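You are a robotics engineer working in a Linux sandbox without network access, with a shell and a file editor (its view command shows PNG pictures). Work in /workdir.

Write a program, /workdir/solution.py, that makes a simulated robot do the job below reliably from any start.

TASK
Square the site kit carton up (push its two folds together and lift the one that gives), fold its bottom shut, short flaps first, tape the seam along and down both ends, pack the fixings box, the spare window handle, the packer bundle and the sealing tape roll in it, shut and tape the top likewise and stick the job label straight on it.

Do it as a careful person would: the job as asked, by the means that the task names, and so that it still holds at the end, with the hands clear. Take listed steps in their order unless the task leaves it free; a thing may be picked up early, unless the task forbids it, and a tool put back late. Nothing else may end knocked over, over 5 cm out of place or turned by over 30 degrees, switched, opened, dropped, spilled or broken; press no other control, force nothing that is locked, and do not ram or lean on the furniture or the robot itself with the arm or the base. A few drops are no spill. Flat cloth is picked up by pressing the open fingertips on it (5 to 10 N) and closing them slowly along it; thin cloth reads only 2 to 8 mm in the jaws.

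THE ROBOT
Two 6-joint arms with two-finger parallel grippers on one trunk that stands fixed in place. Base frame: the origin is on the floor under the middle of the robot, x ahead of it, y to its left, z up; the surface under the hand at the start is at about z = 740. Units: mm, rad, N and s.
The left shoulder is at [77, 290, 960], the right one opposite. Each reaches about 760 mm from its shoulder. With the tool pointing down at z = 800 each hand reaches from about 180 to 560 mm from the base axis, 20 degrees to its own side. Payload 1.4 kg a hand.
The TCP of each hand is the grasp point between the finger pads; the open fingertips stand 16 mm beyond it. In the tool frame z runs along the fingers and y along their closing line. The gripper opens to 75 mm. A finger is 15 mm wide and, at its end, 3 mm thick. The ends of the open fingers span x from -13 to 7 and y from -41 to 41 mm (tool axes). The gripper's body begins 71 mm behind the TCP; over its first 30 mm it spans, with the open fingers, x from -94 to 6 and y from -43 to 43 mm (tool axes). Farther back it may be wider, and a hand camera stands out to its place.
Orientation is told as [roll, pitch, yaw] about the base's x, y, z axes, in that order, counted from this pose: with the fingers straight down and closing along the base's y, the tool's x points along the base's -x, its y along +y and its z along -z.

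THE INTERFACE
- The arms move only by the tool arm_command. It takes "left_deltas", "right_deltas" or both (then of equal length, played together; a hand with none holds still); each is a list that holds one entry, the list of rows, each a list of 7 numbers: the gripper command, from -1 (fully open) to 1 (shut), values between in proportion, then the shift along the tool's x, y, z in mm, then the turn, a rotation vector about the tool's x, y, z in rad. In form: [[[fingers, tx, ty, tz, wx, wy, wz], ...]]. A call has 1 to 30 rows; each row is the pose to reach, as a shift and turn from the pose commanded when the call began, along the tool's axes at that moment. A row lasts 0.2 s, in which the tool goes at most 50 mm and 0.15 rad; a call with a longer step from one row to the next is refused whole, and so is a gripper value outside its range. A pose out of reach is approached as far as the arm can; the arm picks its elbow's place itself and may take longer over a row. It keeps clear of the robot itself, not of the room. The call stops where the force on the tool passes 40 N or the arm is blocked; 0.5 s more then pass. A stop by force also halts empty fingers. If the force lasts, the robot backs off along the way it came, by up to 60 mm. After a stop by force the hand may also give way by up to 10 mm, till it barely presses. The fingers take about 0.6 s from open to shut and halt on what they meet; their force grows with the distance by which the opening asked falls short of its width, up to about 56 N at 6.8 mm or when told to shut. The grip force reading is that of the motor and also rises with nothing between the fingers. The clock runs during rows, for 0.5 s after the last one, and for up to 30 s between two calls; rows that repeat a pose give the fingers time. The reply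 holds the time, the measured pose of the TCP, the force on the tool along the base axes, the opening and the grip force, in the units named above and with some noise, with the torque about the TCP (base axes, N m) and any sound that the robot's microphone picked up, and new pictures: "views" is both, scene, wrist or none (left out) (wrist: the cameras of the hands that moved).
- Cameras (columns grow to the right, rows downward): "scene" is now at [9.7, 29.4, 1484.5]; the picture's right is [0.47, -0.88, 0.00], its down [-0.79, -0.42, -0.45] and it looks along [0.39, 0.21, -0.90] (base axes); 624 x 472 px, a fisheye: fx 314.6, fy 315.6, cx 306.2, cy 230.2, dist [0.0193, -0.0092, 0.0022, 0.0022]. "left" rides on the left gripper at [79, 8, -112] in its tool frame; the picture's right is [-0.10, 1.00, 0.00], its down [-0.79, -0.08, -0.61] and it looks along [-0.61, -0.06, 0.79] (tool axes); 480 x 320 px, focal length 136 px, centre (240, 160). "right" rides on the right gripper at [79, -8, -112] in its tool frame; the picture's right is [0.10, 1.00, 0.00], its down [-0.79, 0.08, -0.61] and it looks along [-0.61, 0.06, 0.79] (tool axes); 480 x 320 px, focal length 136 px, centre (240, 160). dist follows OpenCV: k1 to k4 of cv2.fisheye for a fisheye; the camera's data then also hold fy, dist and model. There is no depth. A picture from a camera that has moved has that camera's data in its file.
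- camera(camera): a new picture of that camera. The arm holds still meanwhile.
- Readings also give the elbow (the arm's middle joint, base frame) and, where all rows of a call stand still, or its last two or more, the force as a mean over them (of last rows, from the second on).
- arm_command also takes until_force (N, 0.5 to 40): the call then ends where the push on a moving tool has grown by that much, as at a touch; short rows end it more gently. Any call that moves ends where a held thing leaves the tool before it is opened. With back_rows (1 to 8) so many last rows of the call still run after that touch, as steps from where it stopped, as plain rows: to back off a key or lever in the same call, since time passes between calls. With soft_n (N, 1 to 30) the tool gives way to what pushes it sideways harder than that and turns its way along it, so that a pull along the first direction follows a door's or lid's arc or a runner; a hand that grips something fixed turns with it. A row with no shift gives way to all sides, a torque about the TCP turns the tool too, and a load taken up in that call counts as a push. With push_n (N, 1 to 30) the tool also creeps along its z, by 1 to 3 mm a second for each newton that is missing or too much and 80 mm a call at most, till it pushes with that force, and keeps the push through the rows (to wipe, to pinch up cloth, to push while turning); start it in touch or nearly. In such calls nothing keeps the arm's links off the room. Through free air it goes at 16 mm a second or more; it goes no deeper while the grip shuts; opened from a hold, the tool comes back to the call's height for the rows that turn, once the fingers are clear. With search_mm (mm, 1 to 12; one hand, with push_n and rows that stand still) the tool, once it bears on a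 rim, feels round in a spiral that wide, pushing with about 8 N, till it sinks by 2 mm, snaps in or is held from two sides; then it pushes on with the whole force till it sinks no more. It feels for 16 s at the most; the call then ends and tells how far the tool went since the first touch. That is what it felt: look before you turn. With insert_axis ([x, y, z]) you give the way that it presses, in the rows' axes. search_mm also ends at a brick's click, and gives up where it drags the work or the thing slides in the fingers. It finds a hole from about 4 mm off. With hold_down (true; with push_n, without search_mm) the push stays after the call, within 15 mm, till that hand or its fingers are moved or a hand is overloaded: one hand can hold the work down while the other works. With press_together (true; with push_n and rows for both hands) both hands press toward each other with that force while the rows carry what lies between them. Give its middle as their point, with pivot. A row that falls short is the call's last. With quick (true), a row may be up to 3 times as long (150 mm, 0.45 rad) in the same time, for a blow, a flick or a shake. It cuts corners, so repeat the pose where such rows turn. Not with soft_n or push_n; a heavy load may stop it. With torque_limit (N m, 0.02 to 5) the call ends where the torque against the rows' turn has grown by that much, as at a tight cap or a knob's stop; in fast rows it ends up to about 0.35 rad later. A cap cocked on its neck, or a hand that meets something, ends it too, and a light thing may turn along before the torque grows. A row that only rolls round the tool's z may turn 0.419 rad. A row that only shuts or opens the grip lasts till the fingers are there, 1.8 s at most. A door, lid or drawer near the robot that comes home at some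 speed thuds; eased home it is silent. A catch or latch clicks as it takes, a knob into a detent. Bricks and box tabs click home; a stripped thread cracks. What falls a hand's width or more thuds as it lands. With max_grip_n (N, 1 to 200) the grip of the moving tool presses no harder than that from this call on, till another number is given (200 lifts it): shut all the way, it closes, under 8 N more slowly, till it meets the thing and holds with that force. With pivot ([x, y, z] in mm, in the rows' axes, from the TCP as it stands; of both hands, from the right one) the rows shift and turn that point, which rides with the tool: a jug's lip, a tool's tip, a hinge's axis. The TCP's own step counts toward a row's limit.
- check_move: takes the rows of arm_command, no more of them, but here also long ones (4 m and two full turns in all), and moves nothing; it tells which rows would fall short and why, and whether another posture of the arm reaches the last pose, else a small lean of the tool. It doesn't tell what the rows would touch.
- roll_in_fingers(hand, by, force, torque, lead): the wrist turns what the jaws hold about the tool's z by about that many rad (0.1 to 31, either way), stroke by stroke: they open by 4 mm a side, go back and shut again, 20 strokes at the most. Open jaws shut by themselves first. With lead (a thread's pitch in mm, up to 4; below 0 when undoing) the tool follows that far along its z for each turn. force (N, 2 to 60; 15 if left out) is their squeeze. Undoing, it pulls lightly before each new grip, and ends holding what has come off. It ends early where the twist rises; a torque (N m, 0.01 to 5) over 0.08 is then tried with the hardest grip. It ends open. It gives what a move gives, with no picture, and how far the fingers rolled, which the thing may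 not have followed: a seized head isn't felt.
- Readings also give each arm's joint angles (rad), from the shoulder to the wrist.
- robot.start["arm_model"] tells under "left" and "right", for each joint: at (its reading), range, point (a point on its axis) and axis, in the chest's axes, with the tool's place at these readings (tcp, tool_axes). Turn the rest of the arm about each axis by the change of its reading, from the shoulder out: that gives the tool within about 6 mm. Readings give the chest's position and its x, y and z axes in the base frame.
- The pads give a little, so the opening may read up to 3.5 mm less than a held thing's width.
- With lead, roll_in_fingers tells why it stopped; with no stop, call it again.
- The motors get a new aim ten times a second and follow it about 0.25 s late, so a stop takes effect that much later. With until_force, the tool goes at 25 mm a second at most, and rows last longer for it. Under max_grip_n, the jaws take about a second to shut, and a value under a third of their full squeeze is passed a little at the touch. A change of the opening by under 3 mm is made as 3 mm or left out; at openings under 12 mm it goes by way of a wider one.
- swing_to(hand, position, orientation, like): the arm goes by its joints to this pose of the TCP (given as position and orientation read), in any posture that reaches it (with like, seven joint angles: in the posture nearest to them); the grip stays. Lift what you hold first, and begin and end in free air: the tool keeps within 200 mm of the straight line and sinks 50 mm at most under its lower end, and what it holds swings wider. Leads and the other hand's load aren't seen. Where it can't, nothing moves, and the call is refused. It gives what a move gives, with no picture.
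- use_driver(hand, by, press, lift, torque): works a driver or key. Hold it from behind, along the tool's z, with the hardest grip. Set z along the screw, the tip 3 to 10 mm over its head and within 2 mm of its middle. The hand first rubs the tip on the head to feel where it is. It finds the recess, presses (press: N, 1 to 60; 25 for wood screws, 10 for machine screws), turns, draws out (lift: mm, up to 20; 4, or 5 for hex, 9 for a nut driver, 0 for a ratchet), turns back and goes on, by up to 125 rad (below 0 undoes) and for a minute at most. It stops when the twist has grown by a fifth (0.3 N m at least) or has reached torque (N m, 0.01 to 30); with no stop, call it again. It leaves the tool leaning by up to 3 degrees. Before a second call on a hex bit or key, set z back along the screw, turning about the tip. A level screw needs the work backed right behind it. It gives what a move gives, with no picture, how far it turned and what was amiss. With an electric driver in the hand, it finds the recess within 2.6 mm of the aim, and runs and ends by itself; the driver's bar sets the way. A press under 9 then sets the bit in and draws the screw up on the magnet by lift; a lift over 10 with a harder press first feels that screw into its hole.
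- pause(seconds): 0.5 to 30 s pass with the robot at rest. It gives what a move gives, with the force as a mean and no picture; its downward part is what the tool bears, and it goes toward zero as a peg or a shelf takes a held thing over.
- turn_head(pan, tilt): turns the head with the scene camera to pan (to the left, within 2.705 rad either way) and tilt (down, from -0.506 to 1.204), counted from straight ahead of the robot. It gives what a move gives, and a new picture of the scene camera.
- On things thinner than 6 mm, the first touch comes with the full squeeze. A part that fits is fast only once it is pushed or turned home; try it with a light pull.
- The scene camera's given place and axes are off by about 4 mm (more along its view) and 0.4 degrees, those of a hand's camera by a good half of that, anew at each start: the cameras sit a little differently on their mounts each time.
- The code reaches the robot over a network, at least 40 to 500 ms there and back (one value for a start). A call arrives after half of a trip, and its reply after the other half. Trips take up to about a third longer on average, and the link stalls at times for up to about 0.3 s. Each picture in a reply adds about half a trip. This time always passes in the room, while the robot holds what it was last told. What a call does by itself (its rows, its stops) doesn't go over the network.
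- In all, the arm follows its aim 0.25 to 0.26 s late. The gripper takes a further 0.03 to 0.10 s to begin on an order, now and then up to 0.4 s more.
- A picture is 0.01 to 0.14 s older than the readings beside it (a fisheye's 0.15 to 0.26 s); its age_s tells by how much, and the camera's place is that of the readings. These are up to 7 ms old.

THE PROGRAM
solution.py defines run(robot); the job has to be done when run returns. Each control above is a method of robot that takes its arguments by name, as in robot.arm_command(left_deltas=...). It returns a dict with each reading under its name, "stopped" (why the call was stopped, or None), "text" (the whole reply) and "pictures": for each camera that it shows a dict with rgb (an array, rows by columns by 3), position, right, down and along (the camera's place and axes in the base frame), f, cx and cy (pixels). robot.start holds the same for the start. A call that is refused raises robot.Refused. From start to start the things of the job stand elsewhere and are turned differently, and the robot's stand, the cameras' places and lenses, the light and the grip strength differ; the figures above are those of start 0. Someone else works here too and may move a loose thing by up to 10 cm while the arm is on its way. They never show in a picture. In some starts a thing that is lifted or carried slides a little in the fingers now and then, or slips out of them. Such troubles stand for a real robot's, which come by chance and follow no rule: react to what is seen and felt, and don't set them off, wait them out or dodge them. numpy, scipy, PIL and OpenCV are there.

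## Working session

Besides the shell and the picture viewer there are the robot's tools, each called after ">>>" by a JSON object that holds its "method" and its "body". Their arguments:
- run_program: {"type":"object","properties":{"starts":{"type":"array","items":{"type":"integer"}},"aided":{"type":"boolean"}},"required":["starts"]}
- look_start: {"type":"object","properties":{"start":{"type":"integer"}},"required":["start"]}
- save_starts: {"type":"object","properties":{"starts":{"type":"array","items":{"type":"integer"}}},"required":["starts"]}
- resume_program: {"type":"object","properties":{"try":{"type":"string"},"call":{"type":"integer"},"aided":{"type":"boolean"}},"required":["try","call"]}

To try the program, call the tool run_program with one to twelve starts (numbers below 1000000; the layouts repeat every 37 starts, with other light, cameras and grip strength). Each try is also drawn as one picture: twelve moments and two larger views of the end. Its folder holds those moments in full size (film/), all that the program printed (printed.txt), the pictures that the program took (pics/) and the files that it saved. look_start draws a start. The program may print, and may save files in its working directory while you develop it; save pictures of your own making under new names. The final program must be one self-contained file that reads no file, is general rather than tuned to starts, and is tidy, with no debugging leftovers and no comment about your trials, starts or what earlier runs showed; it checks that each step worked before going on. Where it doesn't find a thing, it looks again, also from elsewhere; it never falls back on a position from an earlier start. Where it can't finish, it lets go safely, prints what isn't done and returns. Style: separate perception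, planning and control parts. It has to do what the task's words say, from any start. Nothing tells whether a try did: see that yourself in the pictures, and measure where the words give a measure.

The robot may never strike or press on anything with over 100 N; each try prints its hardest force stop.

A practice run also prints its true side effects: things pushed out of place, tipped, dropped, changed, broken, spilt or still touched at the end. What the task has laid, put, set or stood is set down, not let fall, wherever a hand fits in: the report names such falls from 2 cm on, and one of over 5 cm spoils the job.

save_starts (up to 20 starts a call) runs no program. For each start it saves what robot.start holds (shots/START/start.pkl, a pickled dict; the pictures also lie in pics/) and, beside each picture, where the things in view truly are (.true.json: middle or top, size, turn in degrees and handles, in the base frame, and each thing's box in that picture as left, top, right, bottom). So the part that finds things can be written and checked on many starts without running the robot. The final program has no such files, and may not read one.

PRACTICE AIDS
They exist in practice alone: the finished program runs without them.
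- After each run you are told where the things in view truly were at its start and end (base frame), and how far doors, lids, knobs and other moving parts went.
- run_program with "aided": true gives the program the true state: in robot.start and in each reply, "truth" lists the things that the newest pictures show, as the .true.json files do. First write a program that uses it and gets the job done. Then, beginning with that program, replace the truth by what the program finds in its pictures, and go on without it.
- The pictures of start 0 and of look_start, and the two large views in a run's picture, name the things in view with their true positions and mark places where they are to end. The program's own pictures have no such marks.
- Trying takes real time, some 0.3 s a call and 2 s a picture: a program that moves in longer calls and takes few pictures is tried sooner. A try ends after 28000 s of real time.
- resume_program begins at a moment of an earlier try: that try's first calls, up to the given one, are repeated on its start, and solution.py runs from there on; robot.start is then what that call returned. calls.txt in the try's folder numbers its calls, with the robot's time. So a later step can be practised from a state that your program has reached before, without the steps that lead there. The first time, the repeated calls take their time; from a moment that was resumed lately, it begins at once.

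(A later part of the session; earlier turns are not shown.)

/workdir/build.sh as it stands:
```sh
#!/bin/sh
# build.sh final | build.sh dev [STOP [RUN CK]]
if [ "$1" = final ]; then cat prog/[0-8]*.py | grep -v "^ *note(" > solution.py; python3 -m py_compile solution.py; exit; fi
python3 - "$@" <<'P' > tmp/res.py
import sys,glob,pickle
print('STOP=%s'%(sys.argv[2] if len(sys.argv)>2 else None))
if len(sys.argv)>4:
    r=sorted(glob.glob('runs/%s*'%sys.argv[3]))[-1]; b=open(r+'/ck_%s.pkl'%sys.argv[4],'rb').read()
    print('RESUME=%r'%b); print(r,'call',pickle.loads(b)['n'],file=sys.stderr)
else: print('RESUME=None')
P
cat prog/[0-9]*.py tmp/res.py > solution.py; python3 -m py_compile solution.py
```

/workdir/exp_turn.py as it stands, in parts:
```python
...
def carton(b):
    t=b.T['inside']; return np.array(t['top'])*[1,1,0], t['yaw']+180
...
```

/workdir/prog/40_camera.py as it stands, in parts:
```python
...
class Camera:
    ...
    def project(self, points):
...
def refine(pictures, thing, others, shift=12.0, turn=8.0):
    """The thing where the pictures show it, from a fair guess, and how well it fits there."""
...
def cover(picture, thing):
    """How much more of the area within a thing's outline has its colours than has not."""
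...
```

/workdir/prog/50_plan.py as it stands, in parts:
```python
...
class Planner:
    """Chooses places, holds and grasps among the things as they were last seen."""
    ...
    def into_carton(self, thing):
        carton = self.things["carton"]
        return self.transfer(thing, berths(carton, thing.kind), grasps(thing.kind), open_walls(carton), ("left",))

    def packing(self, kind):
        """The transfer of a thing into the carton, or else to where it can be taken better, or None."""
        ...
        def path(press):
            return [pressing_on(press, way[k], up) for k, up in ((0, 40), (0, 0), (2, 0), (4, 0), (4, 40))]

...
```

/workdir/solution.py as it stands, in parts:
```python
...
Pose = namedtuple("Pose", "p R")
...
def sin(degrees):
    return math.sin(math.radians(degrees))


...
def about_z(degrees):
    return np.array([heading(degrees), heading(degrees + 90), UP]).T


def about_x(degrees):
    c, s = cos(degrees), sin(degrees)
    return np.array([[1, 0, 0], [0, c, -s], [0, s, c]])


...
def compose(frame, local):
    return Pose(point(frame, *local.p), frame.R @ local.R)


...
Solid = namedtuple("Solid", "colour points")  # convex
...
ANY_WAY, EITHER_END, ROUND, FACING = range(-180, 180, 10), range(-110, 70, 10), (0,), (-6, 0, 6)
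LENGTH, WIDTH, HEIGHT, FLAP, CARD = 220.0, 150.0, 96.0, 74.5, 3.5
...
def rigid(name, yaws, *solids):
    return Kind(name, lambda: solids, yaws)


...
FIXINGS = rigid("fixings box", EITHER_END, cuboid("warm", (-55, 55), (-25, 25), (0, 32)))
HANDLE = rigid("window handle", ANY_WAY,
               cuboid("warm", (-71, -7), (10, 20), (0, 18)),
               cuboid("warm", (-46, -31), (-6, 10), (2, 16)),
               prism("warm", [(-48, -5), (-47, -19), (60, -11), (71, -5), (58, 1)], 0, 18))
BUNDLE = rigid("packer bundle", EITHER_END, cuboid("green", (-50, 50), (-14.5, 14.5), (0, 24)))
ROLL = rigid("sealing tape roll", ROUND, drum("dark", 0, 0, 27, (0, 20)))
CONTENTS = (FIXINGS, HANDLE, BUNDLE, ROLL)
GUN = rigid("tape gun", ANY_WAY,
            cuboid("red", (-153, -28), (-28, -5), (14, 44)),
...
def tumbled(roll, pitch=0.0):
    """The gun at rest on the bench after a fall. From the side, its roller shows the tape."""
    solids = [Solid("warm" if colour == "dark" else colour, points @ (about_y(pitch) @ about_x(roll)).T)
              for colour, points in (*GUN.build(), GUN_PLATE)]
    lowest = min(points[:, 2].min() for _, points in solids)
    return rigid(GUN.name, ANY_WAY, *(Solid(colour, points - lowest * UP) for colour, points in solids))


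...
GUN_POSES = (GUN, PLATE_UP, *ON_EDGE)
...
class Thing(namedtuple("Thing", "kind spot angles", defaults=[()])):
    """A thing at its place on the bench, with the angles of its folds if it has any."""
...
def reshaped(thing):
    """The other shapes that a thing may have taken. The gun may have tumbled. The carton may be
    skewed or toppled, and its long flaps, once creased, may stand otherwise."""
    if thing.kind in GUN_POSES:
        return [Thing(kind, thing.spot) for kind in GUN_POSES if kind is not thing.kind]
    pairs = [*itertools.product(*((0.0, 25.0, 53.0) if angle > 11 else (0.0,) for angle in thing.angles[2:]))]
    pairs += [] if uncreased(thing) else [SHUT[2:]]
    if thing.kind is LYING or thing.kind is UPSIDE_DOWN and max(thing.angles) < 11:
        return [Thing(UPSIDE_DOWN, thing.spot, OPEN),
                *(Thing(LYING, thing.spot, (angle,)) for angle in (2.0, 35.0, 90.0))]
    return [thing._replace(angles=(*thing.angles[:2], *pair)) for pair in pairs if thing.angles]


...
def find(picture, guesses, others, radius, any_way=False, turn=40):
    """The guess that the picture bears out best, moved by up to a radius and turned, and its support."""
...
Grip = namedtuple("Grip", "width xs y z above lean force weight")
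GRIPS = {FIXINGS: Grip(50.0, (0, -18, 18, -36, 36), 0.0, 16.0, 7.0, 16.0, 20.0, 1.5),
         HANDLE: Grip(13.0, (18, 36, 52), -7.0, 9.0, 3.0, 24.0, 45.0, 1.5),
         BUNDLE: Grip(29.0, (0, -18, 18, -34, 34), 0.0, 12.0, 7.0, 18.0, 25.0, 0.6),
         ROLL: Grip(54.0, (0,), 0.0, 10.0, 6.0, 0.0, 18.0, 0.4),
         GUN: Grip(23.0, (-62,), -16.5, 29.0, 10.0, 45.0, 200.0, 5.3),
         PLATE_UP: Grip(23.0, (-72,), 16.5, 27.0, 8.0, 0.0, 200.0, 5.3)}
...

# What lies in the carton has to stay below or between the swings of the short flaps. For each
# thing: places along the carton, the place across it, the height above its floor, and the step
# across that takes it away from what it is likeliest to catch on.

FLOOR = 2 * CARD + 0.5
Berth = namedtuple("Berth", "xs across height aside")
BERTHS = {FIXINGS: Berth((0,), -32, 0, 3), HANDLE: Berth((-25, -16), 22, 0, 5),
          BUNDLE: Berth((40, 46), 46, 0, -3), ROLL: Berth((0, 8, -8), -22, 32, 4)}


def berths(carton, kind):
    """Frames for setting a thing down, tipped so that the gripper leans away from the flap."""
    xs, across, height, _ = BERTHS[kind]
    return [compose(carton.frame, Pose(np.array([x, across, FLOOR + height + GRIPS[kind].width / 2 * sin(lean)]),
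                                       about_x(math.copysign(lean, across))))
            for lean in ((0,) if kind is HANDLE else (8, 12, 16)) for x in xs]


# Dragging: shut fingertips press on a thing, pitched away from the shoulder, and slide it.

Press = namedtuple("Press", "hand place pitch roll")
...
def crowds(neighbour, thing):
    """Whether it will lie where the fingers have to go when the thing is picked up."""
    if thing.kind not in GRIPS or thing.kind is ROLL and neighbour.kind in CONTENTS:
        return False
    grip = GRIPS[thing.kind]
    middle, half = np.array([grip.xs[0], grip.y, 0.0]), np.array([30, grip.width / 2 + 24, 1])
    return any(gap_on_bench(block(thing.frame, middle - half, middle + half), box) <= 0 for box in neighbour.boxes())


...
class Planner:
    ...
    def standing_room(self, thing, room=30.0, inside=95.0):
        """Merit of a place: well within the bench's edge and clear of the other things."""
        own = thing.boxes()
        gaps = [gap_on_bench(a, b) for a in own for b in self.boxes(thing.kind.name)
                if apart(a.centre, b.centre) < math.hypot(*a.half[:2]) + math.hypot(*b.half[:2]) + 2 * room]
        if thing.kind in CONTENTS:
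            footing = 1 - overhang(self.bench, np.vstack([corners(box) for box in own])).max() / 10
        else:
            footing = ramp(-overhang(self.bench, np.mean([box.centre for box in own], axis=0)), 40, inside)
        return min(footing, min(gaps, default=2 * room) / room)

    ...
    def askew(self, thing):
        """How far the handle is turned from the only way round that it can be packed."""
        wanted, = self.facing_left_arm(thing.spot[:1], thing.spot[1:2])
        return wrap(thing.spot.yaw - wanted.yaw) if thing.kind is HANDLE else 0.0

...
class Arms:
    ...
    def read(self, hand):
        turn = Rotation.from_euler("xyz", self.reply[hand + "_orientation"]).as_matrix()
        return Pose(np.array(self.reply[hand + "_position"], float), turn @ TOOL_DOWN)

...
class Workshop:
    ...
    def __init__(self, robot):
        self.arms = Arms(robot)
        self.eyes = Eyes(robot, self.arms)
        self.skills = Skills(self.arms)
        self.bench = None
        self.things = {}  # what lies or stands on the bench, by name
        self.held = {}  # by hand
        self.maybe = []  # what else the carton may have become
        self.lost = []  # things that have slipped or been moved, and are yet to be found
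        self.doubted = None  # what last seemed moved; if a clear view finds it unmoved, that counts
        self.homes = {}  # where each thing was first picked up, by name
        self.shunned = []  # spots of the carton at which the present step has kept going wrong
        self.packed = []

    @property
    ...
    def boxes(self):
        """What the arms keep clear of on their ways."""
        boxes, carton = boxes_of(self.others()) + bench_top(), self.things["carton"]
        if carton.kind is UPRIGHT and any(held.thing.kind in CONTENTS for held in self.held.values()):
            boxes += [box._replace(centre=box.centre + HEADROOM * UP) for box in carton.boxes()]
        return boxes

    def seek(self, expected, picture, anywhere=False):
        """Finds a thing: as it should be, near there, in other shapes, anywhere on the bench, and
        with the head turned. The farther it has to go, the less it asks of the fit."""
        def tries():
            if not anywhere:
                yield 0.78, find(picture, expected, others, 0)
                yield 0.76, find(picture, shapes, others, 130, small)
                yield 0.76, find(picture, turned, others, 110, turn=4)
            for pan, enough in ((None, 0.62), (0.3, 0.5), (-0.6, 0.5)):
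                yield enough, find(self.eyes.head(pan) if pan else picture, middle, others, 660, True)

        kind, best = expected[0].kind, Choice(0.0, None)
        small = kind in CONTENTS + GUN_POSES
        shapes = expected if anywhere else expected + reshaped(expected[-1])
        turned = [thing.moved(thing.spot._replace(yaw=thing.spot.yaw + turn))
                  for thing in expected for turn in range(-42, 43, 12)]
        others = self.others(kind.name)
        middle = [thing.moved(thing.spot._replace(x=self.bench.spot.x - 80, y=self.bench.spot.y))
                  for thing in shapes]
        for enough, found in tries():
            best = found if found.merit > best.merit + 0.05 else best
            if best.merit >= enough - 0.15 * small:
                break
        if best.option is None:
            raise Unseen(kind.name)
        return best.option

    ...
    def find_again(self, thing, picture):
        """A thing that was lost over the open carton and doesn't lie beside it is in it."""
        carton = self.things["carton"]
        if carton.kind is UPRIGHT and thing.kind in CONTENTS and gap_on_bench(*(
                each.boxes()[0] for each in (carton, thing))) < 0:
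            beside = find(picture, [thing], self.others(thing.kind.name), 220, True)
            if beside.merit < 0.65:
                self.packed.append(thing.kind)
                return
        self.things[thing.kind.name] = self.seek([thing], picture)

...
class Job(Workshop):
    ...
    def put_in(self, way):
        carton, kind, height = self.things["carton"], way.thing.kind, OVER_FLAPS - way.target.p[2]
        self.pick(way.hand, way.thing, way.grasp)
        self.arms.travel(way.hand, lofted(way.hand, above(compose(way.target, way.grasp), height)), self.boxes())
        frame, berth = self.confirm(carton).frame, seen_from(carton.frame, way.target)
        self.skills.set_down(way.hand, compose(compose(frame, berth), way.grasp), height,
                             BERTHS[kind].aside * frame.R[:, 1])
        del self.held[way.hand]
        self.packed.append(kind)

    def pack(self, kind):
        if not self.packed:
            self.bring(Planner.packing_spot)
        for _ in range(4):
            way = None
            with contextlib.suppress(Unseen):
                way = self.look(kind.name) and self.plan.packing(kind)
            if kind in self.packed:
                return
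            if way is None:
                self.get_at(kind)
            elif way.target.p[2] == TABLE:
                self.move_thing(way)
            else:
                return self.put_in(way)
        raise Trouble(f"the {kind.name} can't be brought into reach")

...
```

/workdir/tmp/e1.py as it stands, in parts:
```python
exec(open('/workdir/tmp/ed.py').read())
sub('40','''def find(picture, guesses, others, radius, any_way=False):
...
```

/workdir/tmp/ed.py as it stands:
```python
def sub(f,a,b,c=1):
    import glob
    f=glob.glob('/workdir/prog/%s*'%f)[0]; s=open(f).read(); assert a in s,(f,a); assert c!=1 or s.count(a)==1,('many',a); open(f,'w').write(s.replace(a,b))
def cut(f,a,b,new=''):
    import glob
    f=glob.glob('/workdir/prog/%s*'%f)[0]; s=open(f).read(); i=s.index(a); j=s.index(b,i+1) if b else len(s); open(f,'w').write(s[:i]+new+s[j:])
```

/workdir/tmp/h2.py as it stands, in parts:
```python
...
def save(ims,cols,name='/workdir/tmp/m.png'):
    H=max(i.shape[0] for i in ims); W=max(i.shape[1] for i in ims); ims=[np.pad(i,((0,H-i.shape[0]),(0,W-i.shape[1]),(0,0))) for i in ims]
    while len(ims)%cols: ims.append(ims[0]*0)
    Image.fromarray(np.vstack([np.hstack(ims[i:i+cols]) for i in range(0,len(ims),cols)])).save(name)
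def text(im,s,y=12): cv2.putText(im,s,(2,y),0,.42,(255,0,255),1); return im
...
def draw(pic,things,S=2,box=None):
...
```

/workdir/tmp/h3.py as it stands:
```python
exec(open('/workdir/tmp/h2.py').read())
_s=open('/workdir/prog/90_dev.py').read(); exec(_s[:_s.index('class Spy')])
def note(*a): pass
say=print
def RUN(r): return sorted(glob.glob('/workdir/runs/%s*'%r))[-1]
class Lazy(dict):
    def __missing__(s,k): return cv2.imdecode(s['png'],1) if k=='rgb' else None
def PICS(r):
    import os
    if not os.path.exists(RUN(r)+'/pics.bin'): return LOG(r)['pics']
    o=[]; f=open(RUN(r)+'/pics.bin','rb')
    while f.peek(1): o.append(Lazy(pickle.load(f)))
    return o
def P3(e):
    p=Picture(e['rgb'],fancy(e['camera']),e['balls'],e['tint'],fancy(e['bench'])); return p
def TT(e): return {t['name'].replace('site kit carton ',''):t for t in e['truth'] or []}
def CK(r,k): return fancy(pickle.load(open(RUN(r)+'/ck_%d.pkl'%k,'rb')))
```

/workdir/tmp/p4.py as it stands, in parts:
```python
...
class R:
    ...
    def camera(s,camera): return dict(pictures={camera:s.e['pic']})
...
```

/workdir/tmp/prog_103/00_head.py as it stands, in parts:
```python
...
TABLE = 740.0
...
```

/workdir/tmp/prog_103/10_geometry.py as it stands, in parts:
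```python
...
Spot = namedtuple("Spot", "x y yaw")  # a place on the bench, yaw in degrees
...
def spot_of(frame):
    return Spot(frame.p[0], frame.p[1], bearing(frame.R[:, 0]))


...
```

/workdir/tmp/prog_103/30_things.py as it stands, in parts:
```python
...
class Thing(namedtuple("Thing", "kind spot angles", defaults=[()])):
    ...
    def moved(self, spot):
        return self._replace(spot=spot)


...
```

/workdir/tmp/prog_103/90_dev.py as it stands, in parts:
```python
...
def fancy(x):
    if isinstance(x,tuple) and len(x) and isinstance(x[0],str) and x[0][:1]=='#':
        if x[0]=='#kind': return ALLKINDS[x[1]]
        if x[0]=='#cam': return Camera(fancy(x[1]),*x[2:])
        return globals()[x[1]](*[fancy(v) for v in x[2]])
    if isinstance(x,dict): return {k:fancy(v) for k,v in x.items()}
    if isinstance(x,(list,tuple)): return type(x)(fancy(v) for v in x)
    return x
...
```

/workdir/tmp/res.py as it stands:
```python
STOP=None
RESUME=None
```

```bash
cd /workdir && cp -r prog tmp/prog_106 && cp solution.py tmp/final_106.py && cat > tmp/e107.py <<'E'
exec(open('/workdir/tmp/ed.py').read())
sub('30','''BUNDLE = rigid(''','''FLIPPED_HANDLE = rigid(HANDLE.name, ANY_WAY, *(Solid(colour, points * (1, -1, 1)) for colour, points in HANDLE.build()))
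HANDLE_POSES = (HANDLE, FLIPPED_HANDLE)
BUNDLE = rigid(''')
sub('30','''CONTENTS = (FIXINGS, HANDLE, BUNDLE, ROLL)
''','''CONTENTS = (FIXINGS, HANDLE, BUNDLE, ROLL)  # in the order of packing
KIT = (*CONTENTS, FLIPPED_HANDLE)
''')
sub('30','''The gun may have tumbled. The carton may be
    skewed or toppled, and its long flaps, once creased, may stand otherwise."""
    if thing.kind in GUN_POSES:
        return [Thing(kind, thing.spot) for kind in GUN_POSES if kind is not thing.kind]
''','''The gun and the handle may have tumbled. The
    carton may be skewed or toppled, and its long flaps, once creased, may stand otherwise."""
    for poses in (GUN_POSES, HANDLE_POSES):
        if thing.kind in poses:
            return [Thing(kind, thing.spot) for kind in poses if kind is not thing.kind]
''')
sub('45','''         BUNDLE: Grip(''','''         FLIPPED_HANDLE: Grip(13.0, (18, 36, 52), 7.0, 9.0, 3.0, 24.0, 45.0, 1.5),
         BUNDLE: Grip(''')
cut('45','# What lies in the carton','# Dragging: shut','''# What lies in the carton has to stay below or between the swings of the short flaps. For each
# thing: places along the carton, the place across it, the height above its floor, the step
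# across that takes it away from what it is likeliest to catch on, and its turn.

FLOOR = 2 * CARD + 0.5
Berth = namedtuple("Berth", "xs across height aside turn", defaults=[0])
BERTHS = {FIXINGS: Berth((0,), -32, 0, 3), HANDLE: Berth((-25, -16), 22, 0, 5),
          FLIPPED_HANDLE: Berth((-25, -16), 15, 0, 3, -13),
          BUNDLE: Berth((40, 46), 46, 0, -3), ROLL: Berth((0, 8, -8), -22, 32, 4)}


def berths(carton, kind):
    """Frames for setting a thing down, tipped so that the gripper leans away from the flap."""
    xs, across, height, _, turn = BERTHS[kind]
    return [compose(carton.frame, Pose(np.array([x, across, FLOOR + height + GRIPS[kind].width / 2 * sin(lean)]),
                                       about_x(math.copysign(lean, across)) @ about_z(turn)))
            for lean in ((0,) if kind in HANDLE_POSES else (8, 12, 16)) for x in xs]


''')
sub('50','neighbour.kind in CONTENTS','neighbour.kind in KIT')
sub('50','if thing.kind in CONTENTS:','if thing.kind in KIT:')
sub('50','if thing.kind is HANDLE else','if thing.kind in HANDLE_POSES else')
sub('70','held.thing.kind in CONTENTS','held.thing.kind in KIT')
sub('70','small = kind in CONTENTS + GUN_POSES','small = kind in KIT + GUN_POSES')
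sub('70','thing.kind in CONTENTS and gap','thing.kind in KIT and gap')
sub('70','beside = find(picture, [thing], self','beside = find(picture, [thing, *reshaped(thing)], self')
sub('70','self.packed.append(thing.kind)','self.packed.append(thing.kind.name)')
sub('70','self.packed.append(kind)','self.packed.append(kind.name)')
sub('70','if kind in self.packed:','if kind.name in self.packed:')
sub('70','        self.packed = []\n','        self.packed = []  # names\n')
E
python3 tmp/e107.py; grep -n "packed" prog/*.py; grep -n "TROUBLE\|== \|window" runs/106_start740/notes.txt | tail -60 | cut -c1-200; cat tmp/h2.py; cat tmp/replay.py; awk '{print length}' solution.py | sort -n | tail -3
```

```text
prog/45_moves.py:159:    """The upright carton, which may be packed, is slid."""
prog/50_plan.py:376:        """How far the handle is turned from the only way round that it can be packed."""
prog/70_job.py:23:        self.packed = []  # names
prog/70_job.py:125:                self.packed.append(thing.kind.name)
prog/70_job.py:424:        self.packed.append(kind.name)
prog/70_job.py:427:        if not self.packed:
prog/70_job.py:433:            if kind.name in self.packed:
prog/70_job.py:553:    print("The carton is packed, taped and labelled.")
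70:#161 == 3 turn its bottom up cpu 0.90 clock 457.40
105:#183 == 4 fold the bottom short flaps cpu 0.46 clock 539.00
180:#253 == 5 fold the bottom long flaps cpu 4.77 clock 759.00
266:#427 == 6 tape the bottom cpu 3.86 clock 1145.20
320:#462 == 7 turn it upright cpu 3.32 clock 1275.70
330:#491 == 8 pack the fixings box cpu 1.21 clock 1350.10
332:#493 find window handle 0 [357.4 406.5   5.9] [] 1.00 0.94 48 0
334:#496 confirm window handle left [-6.5 -0.2 -1.4] 0.88 66
335:#503 grip window handle 15.80 [4.4 0.3 3.3]
339:#519 find window handle 0 [481.6 238.9  -9.6] [] 1.00 0.92 53 0
341:#522 confirm window handle left [-0.1 -1.8 -1.5] 0.88 110
342:#529 grip window handle 15.40 [-0.6 -0.3  0.5]
345:#542 find window handle 0 [356.  406.9   8.6] [] 1.00 0.98 50 0
347:#545 confirm window handle left [-1.5 -1.7 -0.3] 0.83 88
348:#553 grip window handle 15.40 [ 0.  -1.4 -1.6]
349:#556 TROUBLE stopped in row 5 (left hand): the held thing left the tool; the commanded pose is now the measured one
352:#560 find window handle 0 [361.3 404.1   8.5] [] 1.00 0.00 50 0
353:#560 find window handle 130 [ 447.2  444.9 -172.1] [] 0.7448038 0.61 33 0
354:#560 find window handle 110 [456.4 468.3 -28.3] [] 0.7041746 0.42 19 0
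355:#560 find window handle 110 [452.2 461.2 -18.5] [] 0.7206675 0.50 23 0
356:#560 find window handle 110 [444.9 449.6  -5.7] [] 0.7509172 0.45 33 0
357:#560 find window handle 110 [445.3 447.6  -4. ] [] 0.7332556 0.45 33 0
358:#560 find window handle 110 [449.1 452.9  20.9] [] 0.7005798 0.39 31 0
359:#560 find window handle 110 [450.9 459.9  29.7] [] 0.7258701 0.31 26 0
360:#560 find window handle 110 [451.2 464.4  33.6] [] 0.7220515 0.31 23 0
361:#560 find window handle 110 [444.  466.8  47. ] [] 0.70392054 0.18 23 0
362:#560 find window handle 660 [ 448.8  445.3 -171.6] [] 0.73427784 0.55 33 0
363:#560 find window handle 0 [ 444.6  445.  -173. ] [] 1.00 0.56 32 0
364:#560 find window handle 130 [372.4 461.5 168.5] [] 0.74530137 0.65 27 0
366:#563 confirm window handle left [-2.7 -3.  -3.8] 0.43 59
367:#564 confirm window handle [-1.  -0.6  0.7] [] 0.62 26
369:#571 grip window handle 0.00 [ 0.5 -1.5 -1.4]
370:#571 TROUBLE the window handle is not in the jaws
372:#575 find window handle 0 [370.9 460.8 169.5] [] 1.00 0.68 26 0
374:#578 confirm window handle left [-1.3 -2.5 -4.5] 0.44 60
375:#579 confirm window handle [ 0.2  0.2 -0.5] [] 0.58 25
377:#587 grip window handle 0.00 [ 0.7 -1.6 -1.5]
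378:#587 TROUBLE the window handle is not in the jaws
380:#591 find window handle 0 [371.2 461.3 168.7] [] 1.00 0.55 23 0
381:#591 find window handle 130 [ 444.4  444.8 -172.6] [] 0.74363315 0.53 34 0
382:#591 find window handle 110 [398.2 461.4 131.9] [] 0.6684529 0.27 27 0
383:#591 find window handle 110 [384.4 465.9 144.8] [] 0.687749 0.30 27 0
384:#591 find window handle 110 [375.9 466.8 159.4] [] 0.7091712 0.51 22 0
385:#591 find window handle 110 [371.7 461.2 168.8] [] 0.74826735 0.68 27 0
386:#591 find window handle 110 [372.2 461.4 168.8] [] 0.7392339 0.62 25 0
387:#591 find window handle 110 [444.7 444.8 187.7] [] 0.73674864 0.58 33 0
388:#591 find window handle 110 [446.  444.9 188.4] [] 0.7210372 0.61 33 0
389:#591 find window handle 110 [413.4 443.4 205.8] [] 0.69515353 0.24 34 0
391:#594 confirm window handle left [-2.6 -3.2 -3.8] 0.41 59
392:#595 confirm window handle [-0.9 -0.6  0.4] [] 0.65 27
394:#602 grip window handle 0.00 [-0.7 -2.  -2.2]
395:#602 TROUBLE the window handle is not in the jaws
397:#606 find window handle 0 [371.1 461.7 168.2] [] 1.00 0.65 25 0
399:#609 confirm window handle left [-1.6 -3.5 -3.3] 0.44 60
400:#610 confirm window handle [ 0.1 -0.8  0.8] [] 0.62 26
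402:#618 grip window handle 0.00 [ 0.7 -1.  -1.2]
403:#618 TROUBLE the window handle is not in the jaws
404:#618 FAILED in 9 pack the window handle Trouble('the window handle is not in the jaws')
407:    SPY.step=name; t0=time.process_time(); job.attempt(step,TRIES); note('== %d %s'%(k,name),'cpu',time.process_time()-t0,'clock',job.arms.reply['clock'])
411:<run_path>.Trouble: the window handle is not in the jaws
import pickle, sys, glob, json, time
from PIL import Image
for f in sorted(glob.glob('/workdir/prog/[0-8]*.py')): exec(compile(open(f).read(),f,'exec'))
np.set_printoptions(precision=2, suppress=True, linewidth=160)
def LOG(r): return pickle.load(open(sorted(glob.glob('/workdir/runs/%s*'%r))[-1]+'/log.pkl','rb'))
def save(ims,cols,name='/workdir/tmp/m.png'):
    H=max(i.shape[0] for i in ims); W=max(i.shape[1] for i in ims); ims=[np.pad(i,((0,H-i.shape[0]),(0,W-i.shape[1]),(0,0))) for i in ims]
    while len(ims)%cols: ims.append(ims[0]*0)
    Image.fromarray(np.vstack([np.hstack(ims[i:i+cols]) for i in range(0,len(ims),cols)])).save(name)
def text(im,s,y=12): cv2.putText(im,s,(2,y),0,.42,(255,0,255),1); return im
def rect(pic,c,yaw,z,w,h,mm=0.5,cam=None,grid=20):
    cam=cam or Camera.of(pic); u,v=np.meshgrid(np.arange(-w/2,w/2,mm),-np.arange(-h/2,h/2,mm))
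    P=np.array([c[0],c[1],z])+u[...,None]*heading(yaw)+v[...,None]*heading(yaw+90); uv=cam.project(P).astype(np.float32)
    im=cv2.remap(pic['rgb'],uv[...,0],uv[...,1],cv2.INTER_CUBIC)
    if grid:
        for x in np.arange(-400,401,grid):
            for y in np.arange(-400,401,grid): cv2.circle(im,(int((x+w/2)/mm),int((h/2-y)/mm)),1 if x or y else 2,(0,0,255),-1)
    return im
def TR(e): return {t['name'].replace('site kit carton ',''):t for t in e['truth']}
def balls_of(last):
    B=[]
    for h in SIDE:
        R=Rotation.from_euler('xyz',last[h+'_orientation']).as_matrix()@TOOL_DOWN
        B.append(arm_balls(h,inverse(h,Pose(np.array(last[h+'_position']),R)),hand_balls(last[h+'_opening'])))
    return np.vstack(B)
def PIC(e):
    cam=Camera.of(e['pic']); B=balls_of(e['last']); B=B[np.linalg.norm(B[:,:3]-cam.pose.p,axis=1)>B[:,3]+40]
    return Picture(e['pic']['rgb'],cam,B)
KINDS={'fixings box':FIXINGS,'spare window handle':HANDLE,'packer bundle':BUNDLE,'sealing tape roll':ROLL,'red tape gun':GUN,'job label':FEEDER,'leaflet':LEAFLET}
def true_things(T):
    o={}
    for n,k in KINDS.items():
        if n in T: t=T[n]; o[k.name]=Thing(k,Spot(*t['centre'][:2],t['yaw']+(90 if k in(FEEDER,LEAFLET) else 0)))
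    if 'inside' in T: t=T['inside']; p=np.array(t['top'])+42*heading(t['yaw']+90); o['carton']=Thing(LYING,Spot(p[0],p[1],t['yaw']),(2.,))
    return o
def draw(pic,things,S=2,box=None):
    im=cv2.resize(np.clip(pic.rgb,0,255).astype(np.uint8),None,fx=S,fy=S,interpolation=cv2.INTER_CUBIC)
    for t in things:
        so=t.solids(); o=Outline(pic,so,solids_of([u for u in things if u is not t and u.kind is not BENCH]))
        if not len(o.solid): continue
        n,e,ok=find_edges(pic,o,so,pic.camera,3); px=pic.camera.project(o.places(so)); ok&=np.linalg.norm(px-e,axis=1)<1.6
        for p,k in zip(px,ok): cv2.circle(im,tuple(((p+0.5)*S-0.5).round().astype(int)),1 if S>2 else 0,(0,0,255) if k else (255,0,0),-1)
    return im if box is None else im[box[1]*S:box[3]*S,box[0]*S:box[2]*S]
# replay.py RUN CK -> tmp/near_<start>_<ck>.pkl : the state just before the near wall
exec(open('/workdir/tmp/h3.py').read())
r,k=sys.argv[1],int(sys.argv[2]); d=CK(r,k); calls={c['n']:c for c in LOG(r)['calls']}; pics={e['n']:e for e in PICS(r)}
class Fake:
    Refused=type('Refused',(Exception,),{}); start=d['A']['reply']; n=d['n']
    def __getattr__(s,name):
        def call(**kw):
            s.n+=1
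            if s.n not in calls: return {}
            c=calls[s.n]; assert c['name']==name,(s.n,name,c['name']); return dict(c['reply'],text='')
        return call
F=Fake(); job=Job(F); vars(job).update(d['job']); vars(job.arms).update(d['A']); vars(job.eyes).update(d['E']); job.eyes.bench=job.bench
def take(self,name):
    F.n+=1; e=pics[F.n]; assert e['cam']==name,(F.n,name); return P3(e),fancy(e['given'])
Eyes.take=take
class Done(BaseException): pass
def at_wall(self,dropped):
    nxt=fancy(calls[F.n+1]['told'])
    print('call',F.n,'told diff',[np.abs(nxt[h].p-job.arms.told[h].p).max() for h in SIDE],'dropped',dropped,self.error,self.sunk)
    st=plain(dict(job=vars(job),A=vars(job.arms),E=vars(job.eyes),n=F.n,T={},at=-1,taping=dict(carton=self.carton,error=self.error,sunk=self.sunk),dropped=dropped))
    pickle.dump(st,open(RUN(r)+'/ck_near%d.pkl'%k,'wb')); raise Done
Taping.down_the_near_end=at_wall
try: job.attempt(job.tape)
except Done: pass
119
119
119
```

```bash
cd /workdir && cat > tmp/flip.py <<'E'
exec(open('/workdir/tmp/h3.py').read())
P=PICS('106_start740')
for n in (560,575,591,606):
    e=[e for e in P if e['n']==n][0]; pic=P3(e); T=fancy(e['things']); oth=[t for k,t in T.items() if k!='window handle']
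    for sp in (Spot(361,404,8.5),Spot(400,380,-20)):
        th=Thing(HANDLE,sp); f=find(pic,[th,*reshaped(th)],oth,130,True)
        print(n,round(f.merit,2),f.option and (f.option.kind is FLIPPED_HANDLE,np.array(f.option.spot)))
# converse
import os,random
bad=tot=0; ms=[]
for r in sorted(glob.glob('/workdir/runs/106_*')):
    P=PICS(os.path.basename(r))
    es=[e for e in P if e['cam']=='scene' and 'window handle' in e['things'] and e['step'] in ('make room','pack the fixings box','square the carton up','turn it upright')]
    for e in es[::max(1,len(es)//4)]:
        pic=P3(e); T=fancy(e['things']); th=T['window handle']; oth=[t for k,t in T.items() if k!='window handle']
        t0,fit=refine([pic],th,oth)
        if fit.points<30 or fit.support<0.7: continue
        g=th.moved(Spot(th.spot.x+random.uniform(-70,70),th.spot.y+random.uniform(-70,70),th.spot.yaw))
        a=find(pic,[g],oth,130,True); b=find(pic,reshaped(g),oth,130,True); f=find(pic,[g,*reshaped(g)],oth,130,True)
        tot+=1; w=f.option is None or f.option.kind is not HANDLE; bad+=w
        print(r[-3:],e['n'],'%.2f %.2f'%(a.merit,b.merit),'WRONG' if w else '')
print(bad,tot)
E
time python3 tmp/flip.py
```

```text
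560 0.91 (True, array([448.1, 444.8, -12.4]))
560 0.91 (True, array([447.9, 444.7, -12.4]))
575 0.91 (True, array([448.1, 444.8, -12.4]))
575 0.91 (True, array([447.9, 444.9, -12.4]))
591 0.91 (True, array([447.9, 444.8, -12.5]))
591 0.91 (True, array([447.9, 444.8, -12.4]))
606 0.91 (True, array([448.1, 444.9, -12.4]))
606 0.91 (True, array([447.8, 444.8, -12.4]))
570 30 1.00 0.00 
570 136 0.94 0.53 
570 478 0.94 0.55 
570 512 0.92 0.53 
572 30 0.90 0.00 
572 113 0.84 0.00 
572 459 0.87 0.50 
572 495 0.84 0.50 
579 30 0.98 0.00 
583 30 0.96 0.00 
682 30 0.88 0.00 
682 145 0.79 0.83 
682 196 0.79 0.83 
729 30 0.92 0.00 
729 123 0.96 0.00 
729 443 0.96 0.00 
729 469 0.94 0.00 
729 491 0.96 0.00 
740 30 0.94 0.00 
740 102 0.98 0.51 
740 136 0.98 0.51 
740 463 0.96 0.51 
743 30 0.91 0.00 
743 72 0.90 0.00 
743 391 0.91 0.00 
743 413 0.93 0.00 
743 427 0.91 0.00 
745 30 0.98 0.54 
745 106 0.98 0.00 
745 174 0.95 0.00 
745 495 0.95 0.00 
745 518 0.95 0.00 
748 30 1.00 0.00 
748 127 0.98 0.00 
748 458 0.98 0.00 
748 485 0.98 0.00 
752 30 0.94 0.54 
752 143 0.98 0.00 
752 537 0.86 0.83 
757 30 0.94 0.00 
757 115 0.90 0.65 
757 448 0.90 0.66 
757 495 0.90 0.63 
0 43
real	0m12.890s
user	0m16.817s
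sys	0m1.576s
```

```bash
cd /workdir && cat > tmp/flip2.py <<'E'
exec(open('/workdir/tmp/h3.py').read())
ims=[]
for r,n in (('106_start682',145),('106_start752',537),('106_start757',448),('106_start740',560)):
    e=[e for e in PICS(r) if e['n']==n][0]
    pic=P3(e); T=fancy(e['things']); th=T.get('window handle',Thing(HANDLE,Spot(400,400,0))); oth=[t for k,t in T.items() if k!='window handle']
    for g in (th,*reshaped(th)):
        a=find(pic,[g],oth,130,True); print(r,n,a.merit,a.option and np.array(a.option.spot),a.option and cover(pic,a.option))
        if a.option:
            c=pic.camera.project(np.array([*a.option.spot[:2],TABLE])).astype(int)
            ims.append(text(draw(pic,[a.option],5,(c[0]-40,c[1]-35,c[0]+40,c[1]+35)).copy(),'%s %s'%(r,g.kind is HANDLE)))
save(ims,4)
E
python3 tmp/flip2.py; sed -n '/^def cover/,/^def lid_ev/p' prog/40_camera.py
```

```text
106_start682 145 0.7941176470588235 [458.  395.1   1.6] 230.55867
106_start682 145 0.8275862068965517 [ 474.3  397.6 -169.7] 209.75302
106_start752 537 0.8611111111111112 [459.3 347.7   1.2] 213.97212
106_start752 537 0.8333333333333333 [ 475.9  349.8 -169.4] 198.10464
106_start757 448 0.8974358974358975 [573.6 401.1   4.2] 218.24483
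106_start757 448 0.6216216216216216 [575.6 399.6  -6.3] 173.09328
106_start740 560 0.5757575757575758 [ 445.3  444.9 -172.6] 180.88867
106_start740 560 0.9117647058823529 [447.9 444.7 -12.4] 241.32306
def cover(picture, thing):
    """How much more of the area within a thing's outline has its colours than has not."""
    steps, z = np.arange(-100, 100) * CELL, TABLE + 100
    grid = level_grid(thing.spot.x + steps, thing.spot.y + steps, z)
    masks = cast(thing.solids(), picture.camera.pose.p, z, grid[0, 0, :2], grid.shape[:2])
    known, pixels = picture.shows(grid), picture.camera.project(grid)
    return sum(np.sum(mask * known * (2 * np.clip(sample(picture.colours[colour], pixels), 0, 1) - 1))
               for colour, mask in masks.items())


def lid_evidence(picture, thing):
```

View /workdir/tmp/m.png

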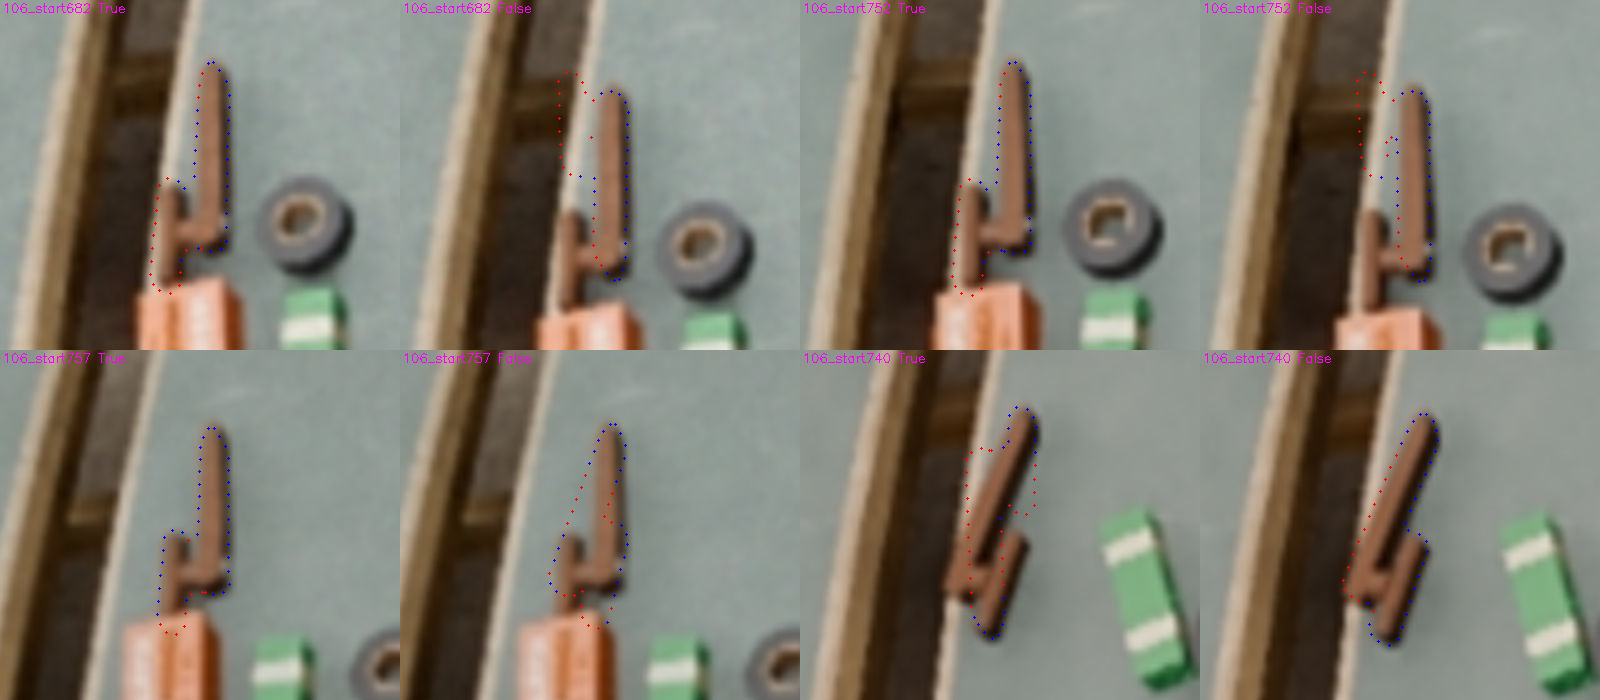

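```bash
cd /workdir && cat > tmp/flip3.py <<'E'
exec(open('/workdir/tmp/h3.py').read())
P=PICS('106_start740')
for n in (496,522,545):
    e=[e for e in P if e['n']==n][0]; T=fancy(e['things']); pl=Planner(fancy(e['bench']),T); th=T['window handle']
    b=pl.into_carton(th); w=pl.packing(HANDLE)
    print(n,np.array(th.spot),np.array(T['carton'].spot),round(b.merit,2),w.target.p, w.target.p[2]==TABLE and pl.into_carton(th.moved(spot_of(w.target))).merit)
    print({k:np.array(t.spot) for k,t in T.items()})
th=Thing(FLIPPED_HANDLE,Spot(448,444.8,-12.4)); T['window handle']=th
b=pl.into_carton(th); print(b.merit); w=pl.packing(HANDLE); print(w and (w.target.p,spot_of(w.target)), w and pl.into_carton(th.moved(spot_of(w.target))).merit)
for sp in (Spot(356,407,8.6),Spot(400,300,0),Spot(350,350,10)):
    for k in HANDLE_POSES:
        T['window handle']=Thing(k,sp); print(sp,pl.into_carton(T['window handle']).merit)
E
python3 tmp/flip3.py; sed -n '/def packing_spot/,/def labelling/p' prog/50_plan.py
```

```text
496 [357.4 406.5   5.9] [370.5  18.8 -15.1] 0.33 [478. 240. 740.] 1.0115544325351036
{'leaflet': array([ 844.2, -142. ,   -6. ]), 'carton': array([370.5,  18.8, -15.1]), 'label feeder': array([606.8, 113.7, -27.2]), 'window handle': array([357.4, 406.5,   5.9]), 'packer bundle': array([377.3, 359.7,   3.6]), 'sealing tape roll': array([355.5, 281.4,  -1.8]), 'tape gun': array([ 401.9, -614. ,   34.8])}
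522 [481.6 238.9  -9.6] [370.4  18.9 -15.2] 0.16 [358. 400. 740.] 1.0461248869203656
{'leaflet': array([ 844.2, -142. ,   -6. ]), 'carton': array([370.4,  18.9, -15.2]), 'label feeder': array([606.8, 113.6, -27. ]), 'packer bundle': array([387.1, 338.7,  19.8]), 'sealing tape roll': array([355.7, 281.7,  -1.8]), 'tape gun': array([ 402. , -613.8,   34.9]), 'window handle': array([481.6, 238.9,  -9.6])}
545 [356.  406.9   8.6] [370.3  19.  -15.2] 1.05 [360.6  44.4 747.5] False
{'leaflet': array([ 844.2, -142. ,   -6. ]), 'carton': array([370.3,  19. , -15.2]), 'label feeder': array([606.9, 113.6, -27.1]), 'packer bundle': array([387. , 338.6,  19.7]), 'sealing tape roll': array([355.9, 281.7,  -1.8]), 'tape gun': array([ 402.1, -613.8,   34.8]), 'window handle': array([356. , 406.9,   8.6])}
0.7895897656023786
(array([358.7,  37.7, 747.5]), Spot(x=np.float64(358.7394668939132), y=np.float64(37.65840654320105), yaw=-28.16136726619059)) 0.0
Spot(x=356, y=407, yaw=8.6) 1.0461248869203708
Spot(x=356, y=407, yaw=8.6) 0.7895897656023786
Spot(x=400, y=300, yaw=0) 1.0461248869203708
Spot(x=400, y=300, yaw=0) 0.7895897656023786
Spot(x=350, y=350, yaw=10) 0.0
Spot(x=350, y=350, yaw=10) 0.0
    def packing_spot(self, carton):
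        def merits(carton):
            yield self.standing_room(carton, 40, 62.0)
            yield from packing_merits(carton)

        return self.spot_for(carton, merits, self.carton_spots((-20,), carton.spot))

    def spot_aside(self, carton):
        def merits(there):
            yield ramp(-there.spot.y, 20, 100)
            yield self.standing_room(there)

        return self.spot_for(carton, merits, self.carton_spots((-20,), carton.spot))

    def spot_off(self, carton, hidden):
        """Well away from a place that the carton hides or crowds, and rather to its left."""
        def merits(there):
            yield ramp(abs(there.spot.y - hidden.y) + 0.4 * (hidden.x - there.spot.x), 100, 320)
            yield self.standing_room(there, inside=80.0)

        return self.spot_for(carton, merits, self.carton_spots((-10, -20), Spot(350, 160, -10)))

    def tipping_spot(self, carton, tipping):
        def merits(there):
            yield self.standing_room(there)
            yield fit_hold(tipping(there, there.spot), self.around("carton")).merit

        return self.spot_for(carton, merits, self.carton_spots((-12, 0), carton.spot))

    def tip_on_end(self, carton):
        def onward(on_end):
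            yield fit_hold(tipping_upright(on_end, on_end.spot), self.around("carton")).merit

        spot = self.tipping_spot(carton, tipping_on_end)
        if spot != carton.spot:
            return self.carry(carton, spot)
        spots = self.carton_spots((-12, 0), Spot(420, carton.spot.y / 2, -12))[:90]
        return self.shift(carton, tipping_on_end, (Thing(ON_END, spot) for spot in spots), onward)

    def tip_upright(self, carton):
        spots = self.carton_spots((-20, -10, 0), Spot(400, carton.spot.y, -20))[:90]
        best = self.shift(carton, tipping_upright, (Thing(UPRIGHT, spot, OPEN) for spot in spots))
        return best if best.merit > 0.25 else self.carry(carton, self.tipping_spot(carton, tipping_upright))

    def labelling(self, carton):
```

```bash
cd /workdir && ./build.sh dev 14 106_start740 8; ls runs | tail -3
```

```text
106_start748
106_start752
106_start757
```

>>> {"method": "resume_program", "body": {"try": "106_start740", "call": 491}}

```text
start 740: the program ran to its end; ended at 2271 s after 352 calls; force stops 0; side effects: none; picture: runs/107_start740/film.png
truly, at the start (base frame, mm): site kit carton middle [486.0, -177.0, 742.0], turned -76.0 degrees; fixings box middle [465.0, 310.0, 756.0], turned -94.0 degrees; site kit carton inside top [445.0, -188.0, 818.0], turned -76.0 degrees; spare window handle middle [479.0, 86.0, 749.0], turned -72.0 degrees; packer bundle middle [347.0, 34.0, 752.0], turned -8.0 degrees; sealing tape roll middle [350.0, 180.0, 750.0], turned 130.0 degrees; job label middle [600.0, 109.0, 815.0], turned -117.0 degrees; site kit carton left bottom flap middle [397.0, -163.0, 748.0], turned to 0.0 degrees (shut 90.0, open 0.0); site kit carton front bottom flap middle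 [402.0, -198.0, 742.0], turned to 0.0 degrees (shut 90.0, open 0.0); site kit carton left wall middle [477.0, -143.0, 748.0], turned to 2.0 degrees (shut 90.0, open 0.0); site kit carton back bottom flap middle [439.0, -344.0, 751.0], turned to 0.0 degrees (shut 90.0, open 0.0); site kit carton left top flap middle [557.0, -123.0, 748.0], turned to 0.0 degrees (shut 90.0, open 0.0); site kit carton back wall middle [522.0, -323.0, 751.0], turned to 178.0 degrees (shut 90.0, open 0.0); site kit carton back top flap middle [606.0, -301.0, 751.0], turned to 0.0 degrees (shut 90.0, open 0.0)
truly, at the end (base frame, mm): site kit carton middle [412.0, -111.0, 790.0], turned 158.0 degrees; sealing tape roll middle [442.0, -59.0, 788.0], turned 110.0 degrees; job label middle [600.0, 109.0, 815.0], turned -117.0 degrees; red tape gun middle [388.0, -622.0, 769.0], turned 37.0 degrees
truly, parts that move: site kit carton left bottom flap turns from 90 (shut) to 0 (open) degrees: 0 at the start, 0 to 145.9 on the way, 89.7 at the end; site kit carton front bottom flap turns from 90 (shut) to 0 (open) degrees: 0 at the start, -0.7 to 90.3 on the way, 90 at the end; site kit carton left wall turns from 90 (shut) to 0 (open) degrees: 2 at the start, 2 to 135 on the way, 90.4 at the end; site kit carton back bottom flap turns from 90 (shut) to 0 (open) degrees: 0 at the start, -7.4 to 90 on the way, 90 at the end; site kit carton left top flap turns from 90 (shut) to 0 (open) degrees: 0 at the start, -7.7 to 134.2 on the way, 89.9 at the end; site kit carton back wall turns from 90 (shut) to 0 (open) degrees: 178 at the start, 45 to 178 on the way, 89.7 at the end; site kit carton back top flap turns from 90 (shut) to 0 (open) degrees: 0 at the start, -1.3 to 89.9 on the way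, 89.9 at the end; site kit carton right wall turns from 90 (shut) to 0 (open) degrees: 88.9 at the start, 88.6 to 90.6 on the way, 90.3 at the end
#843 ended after 14 tape the top
```

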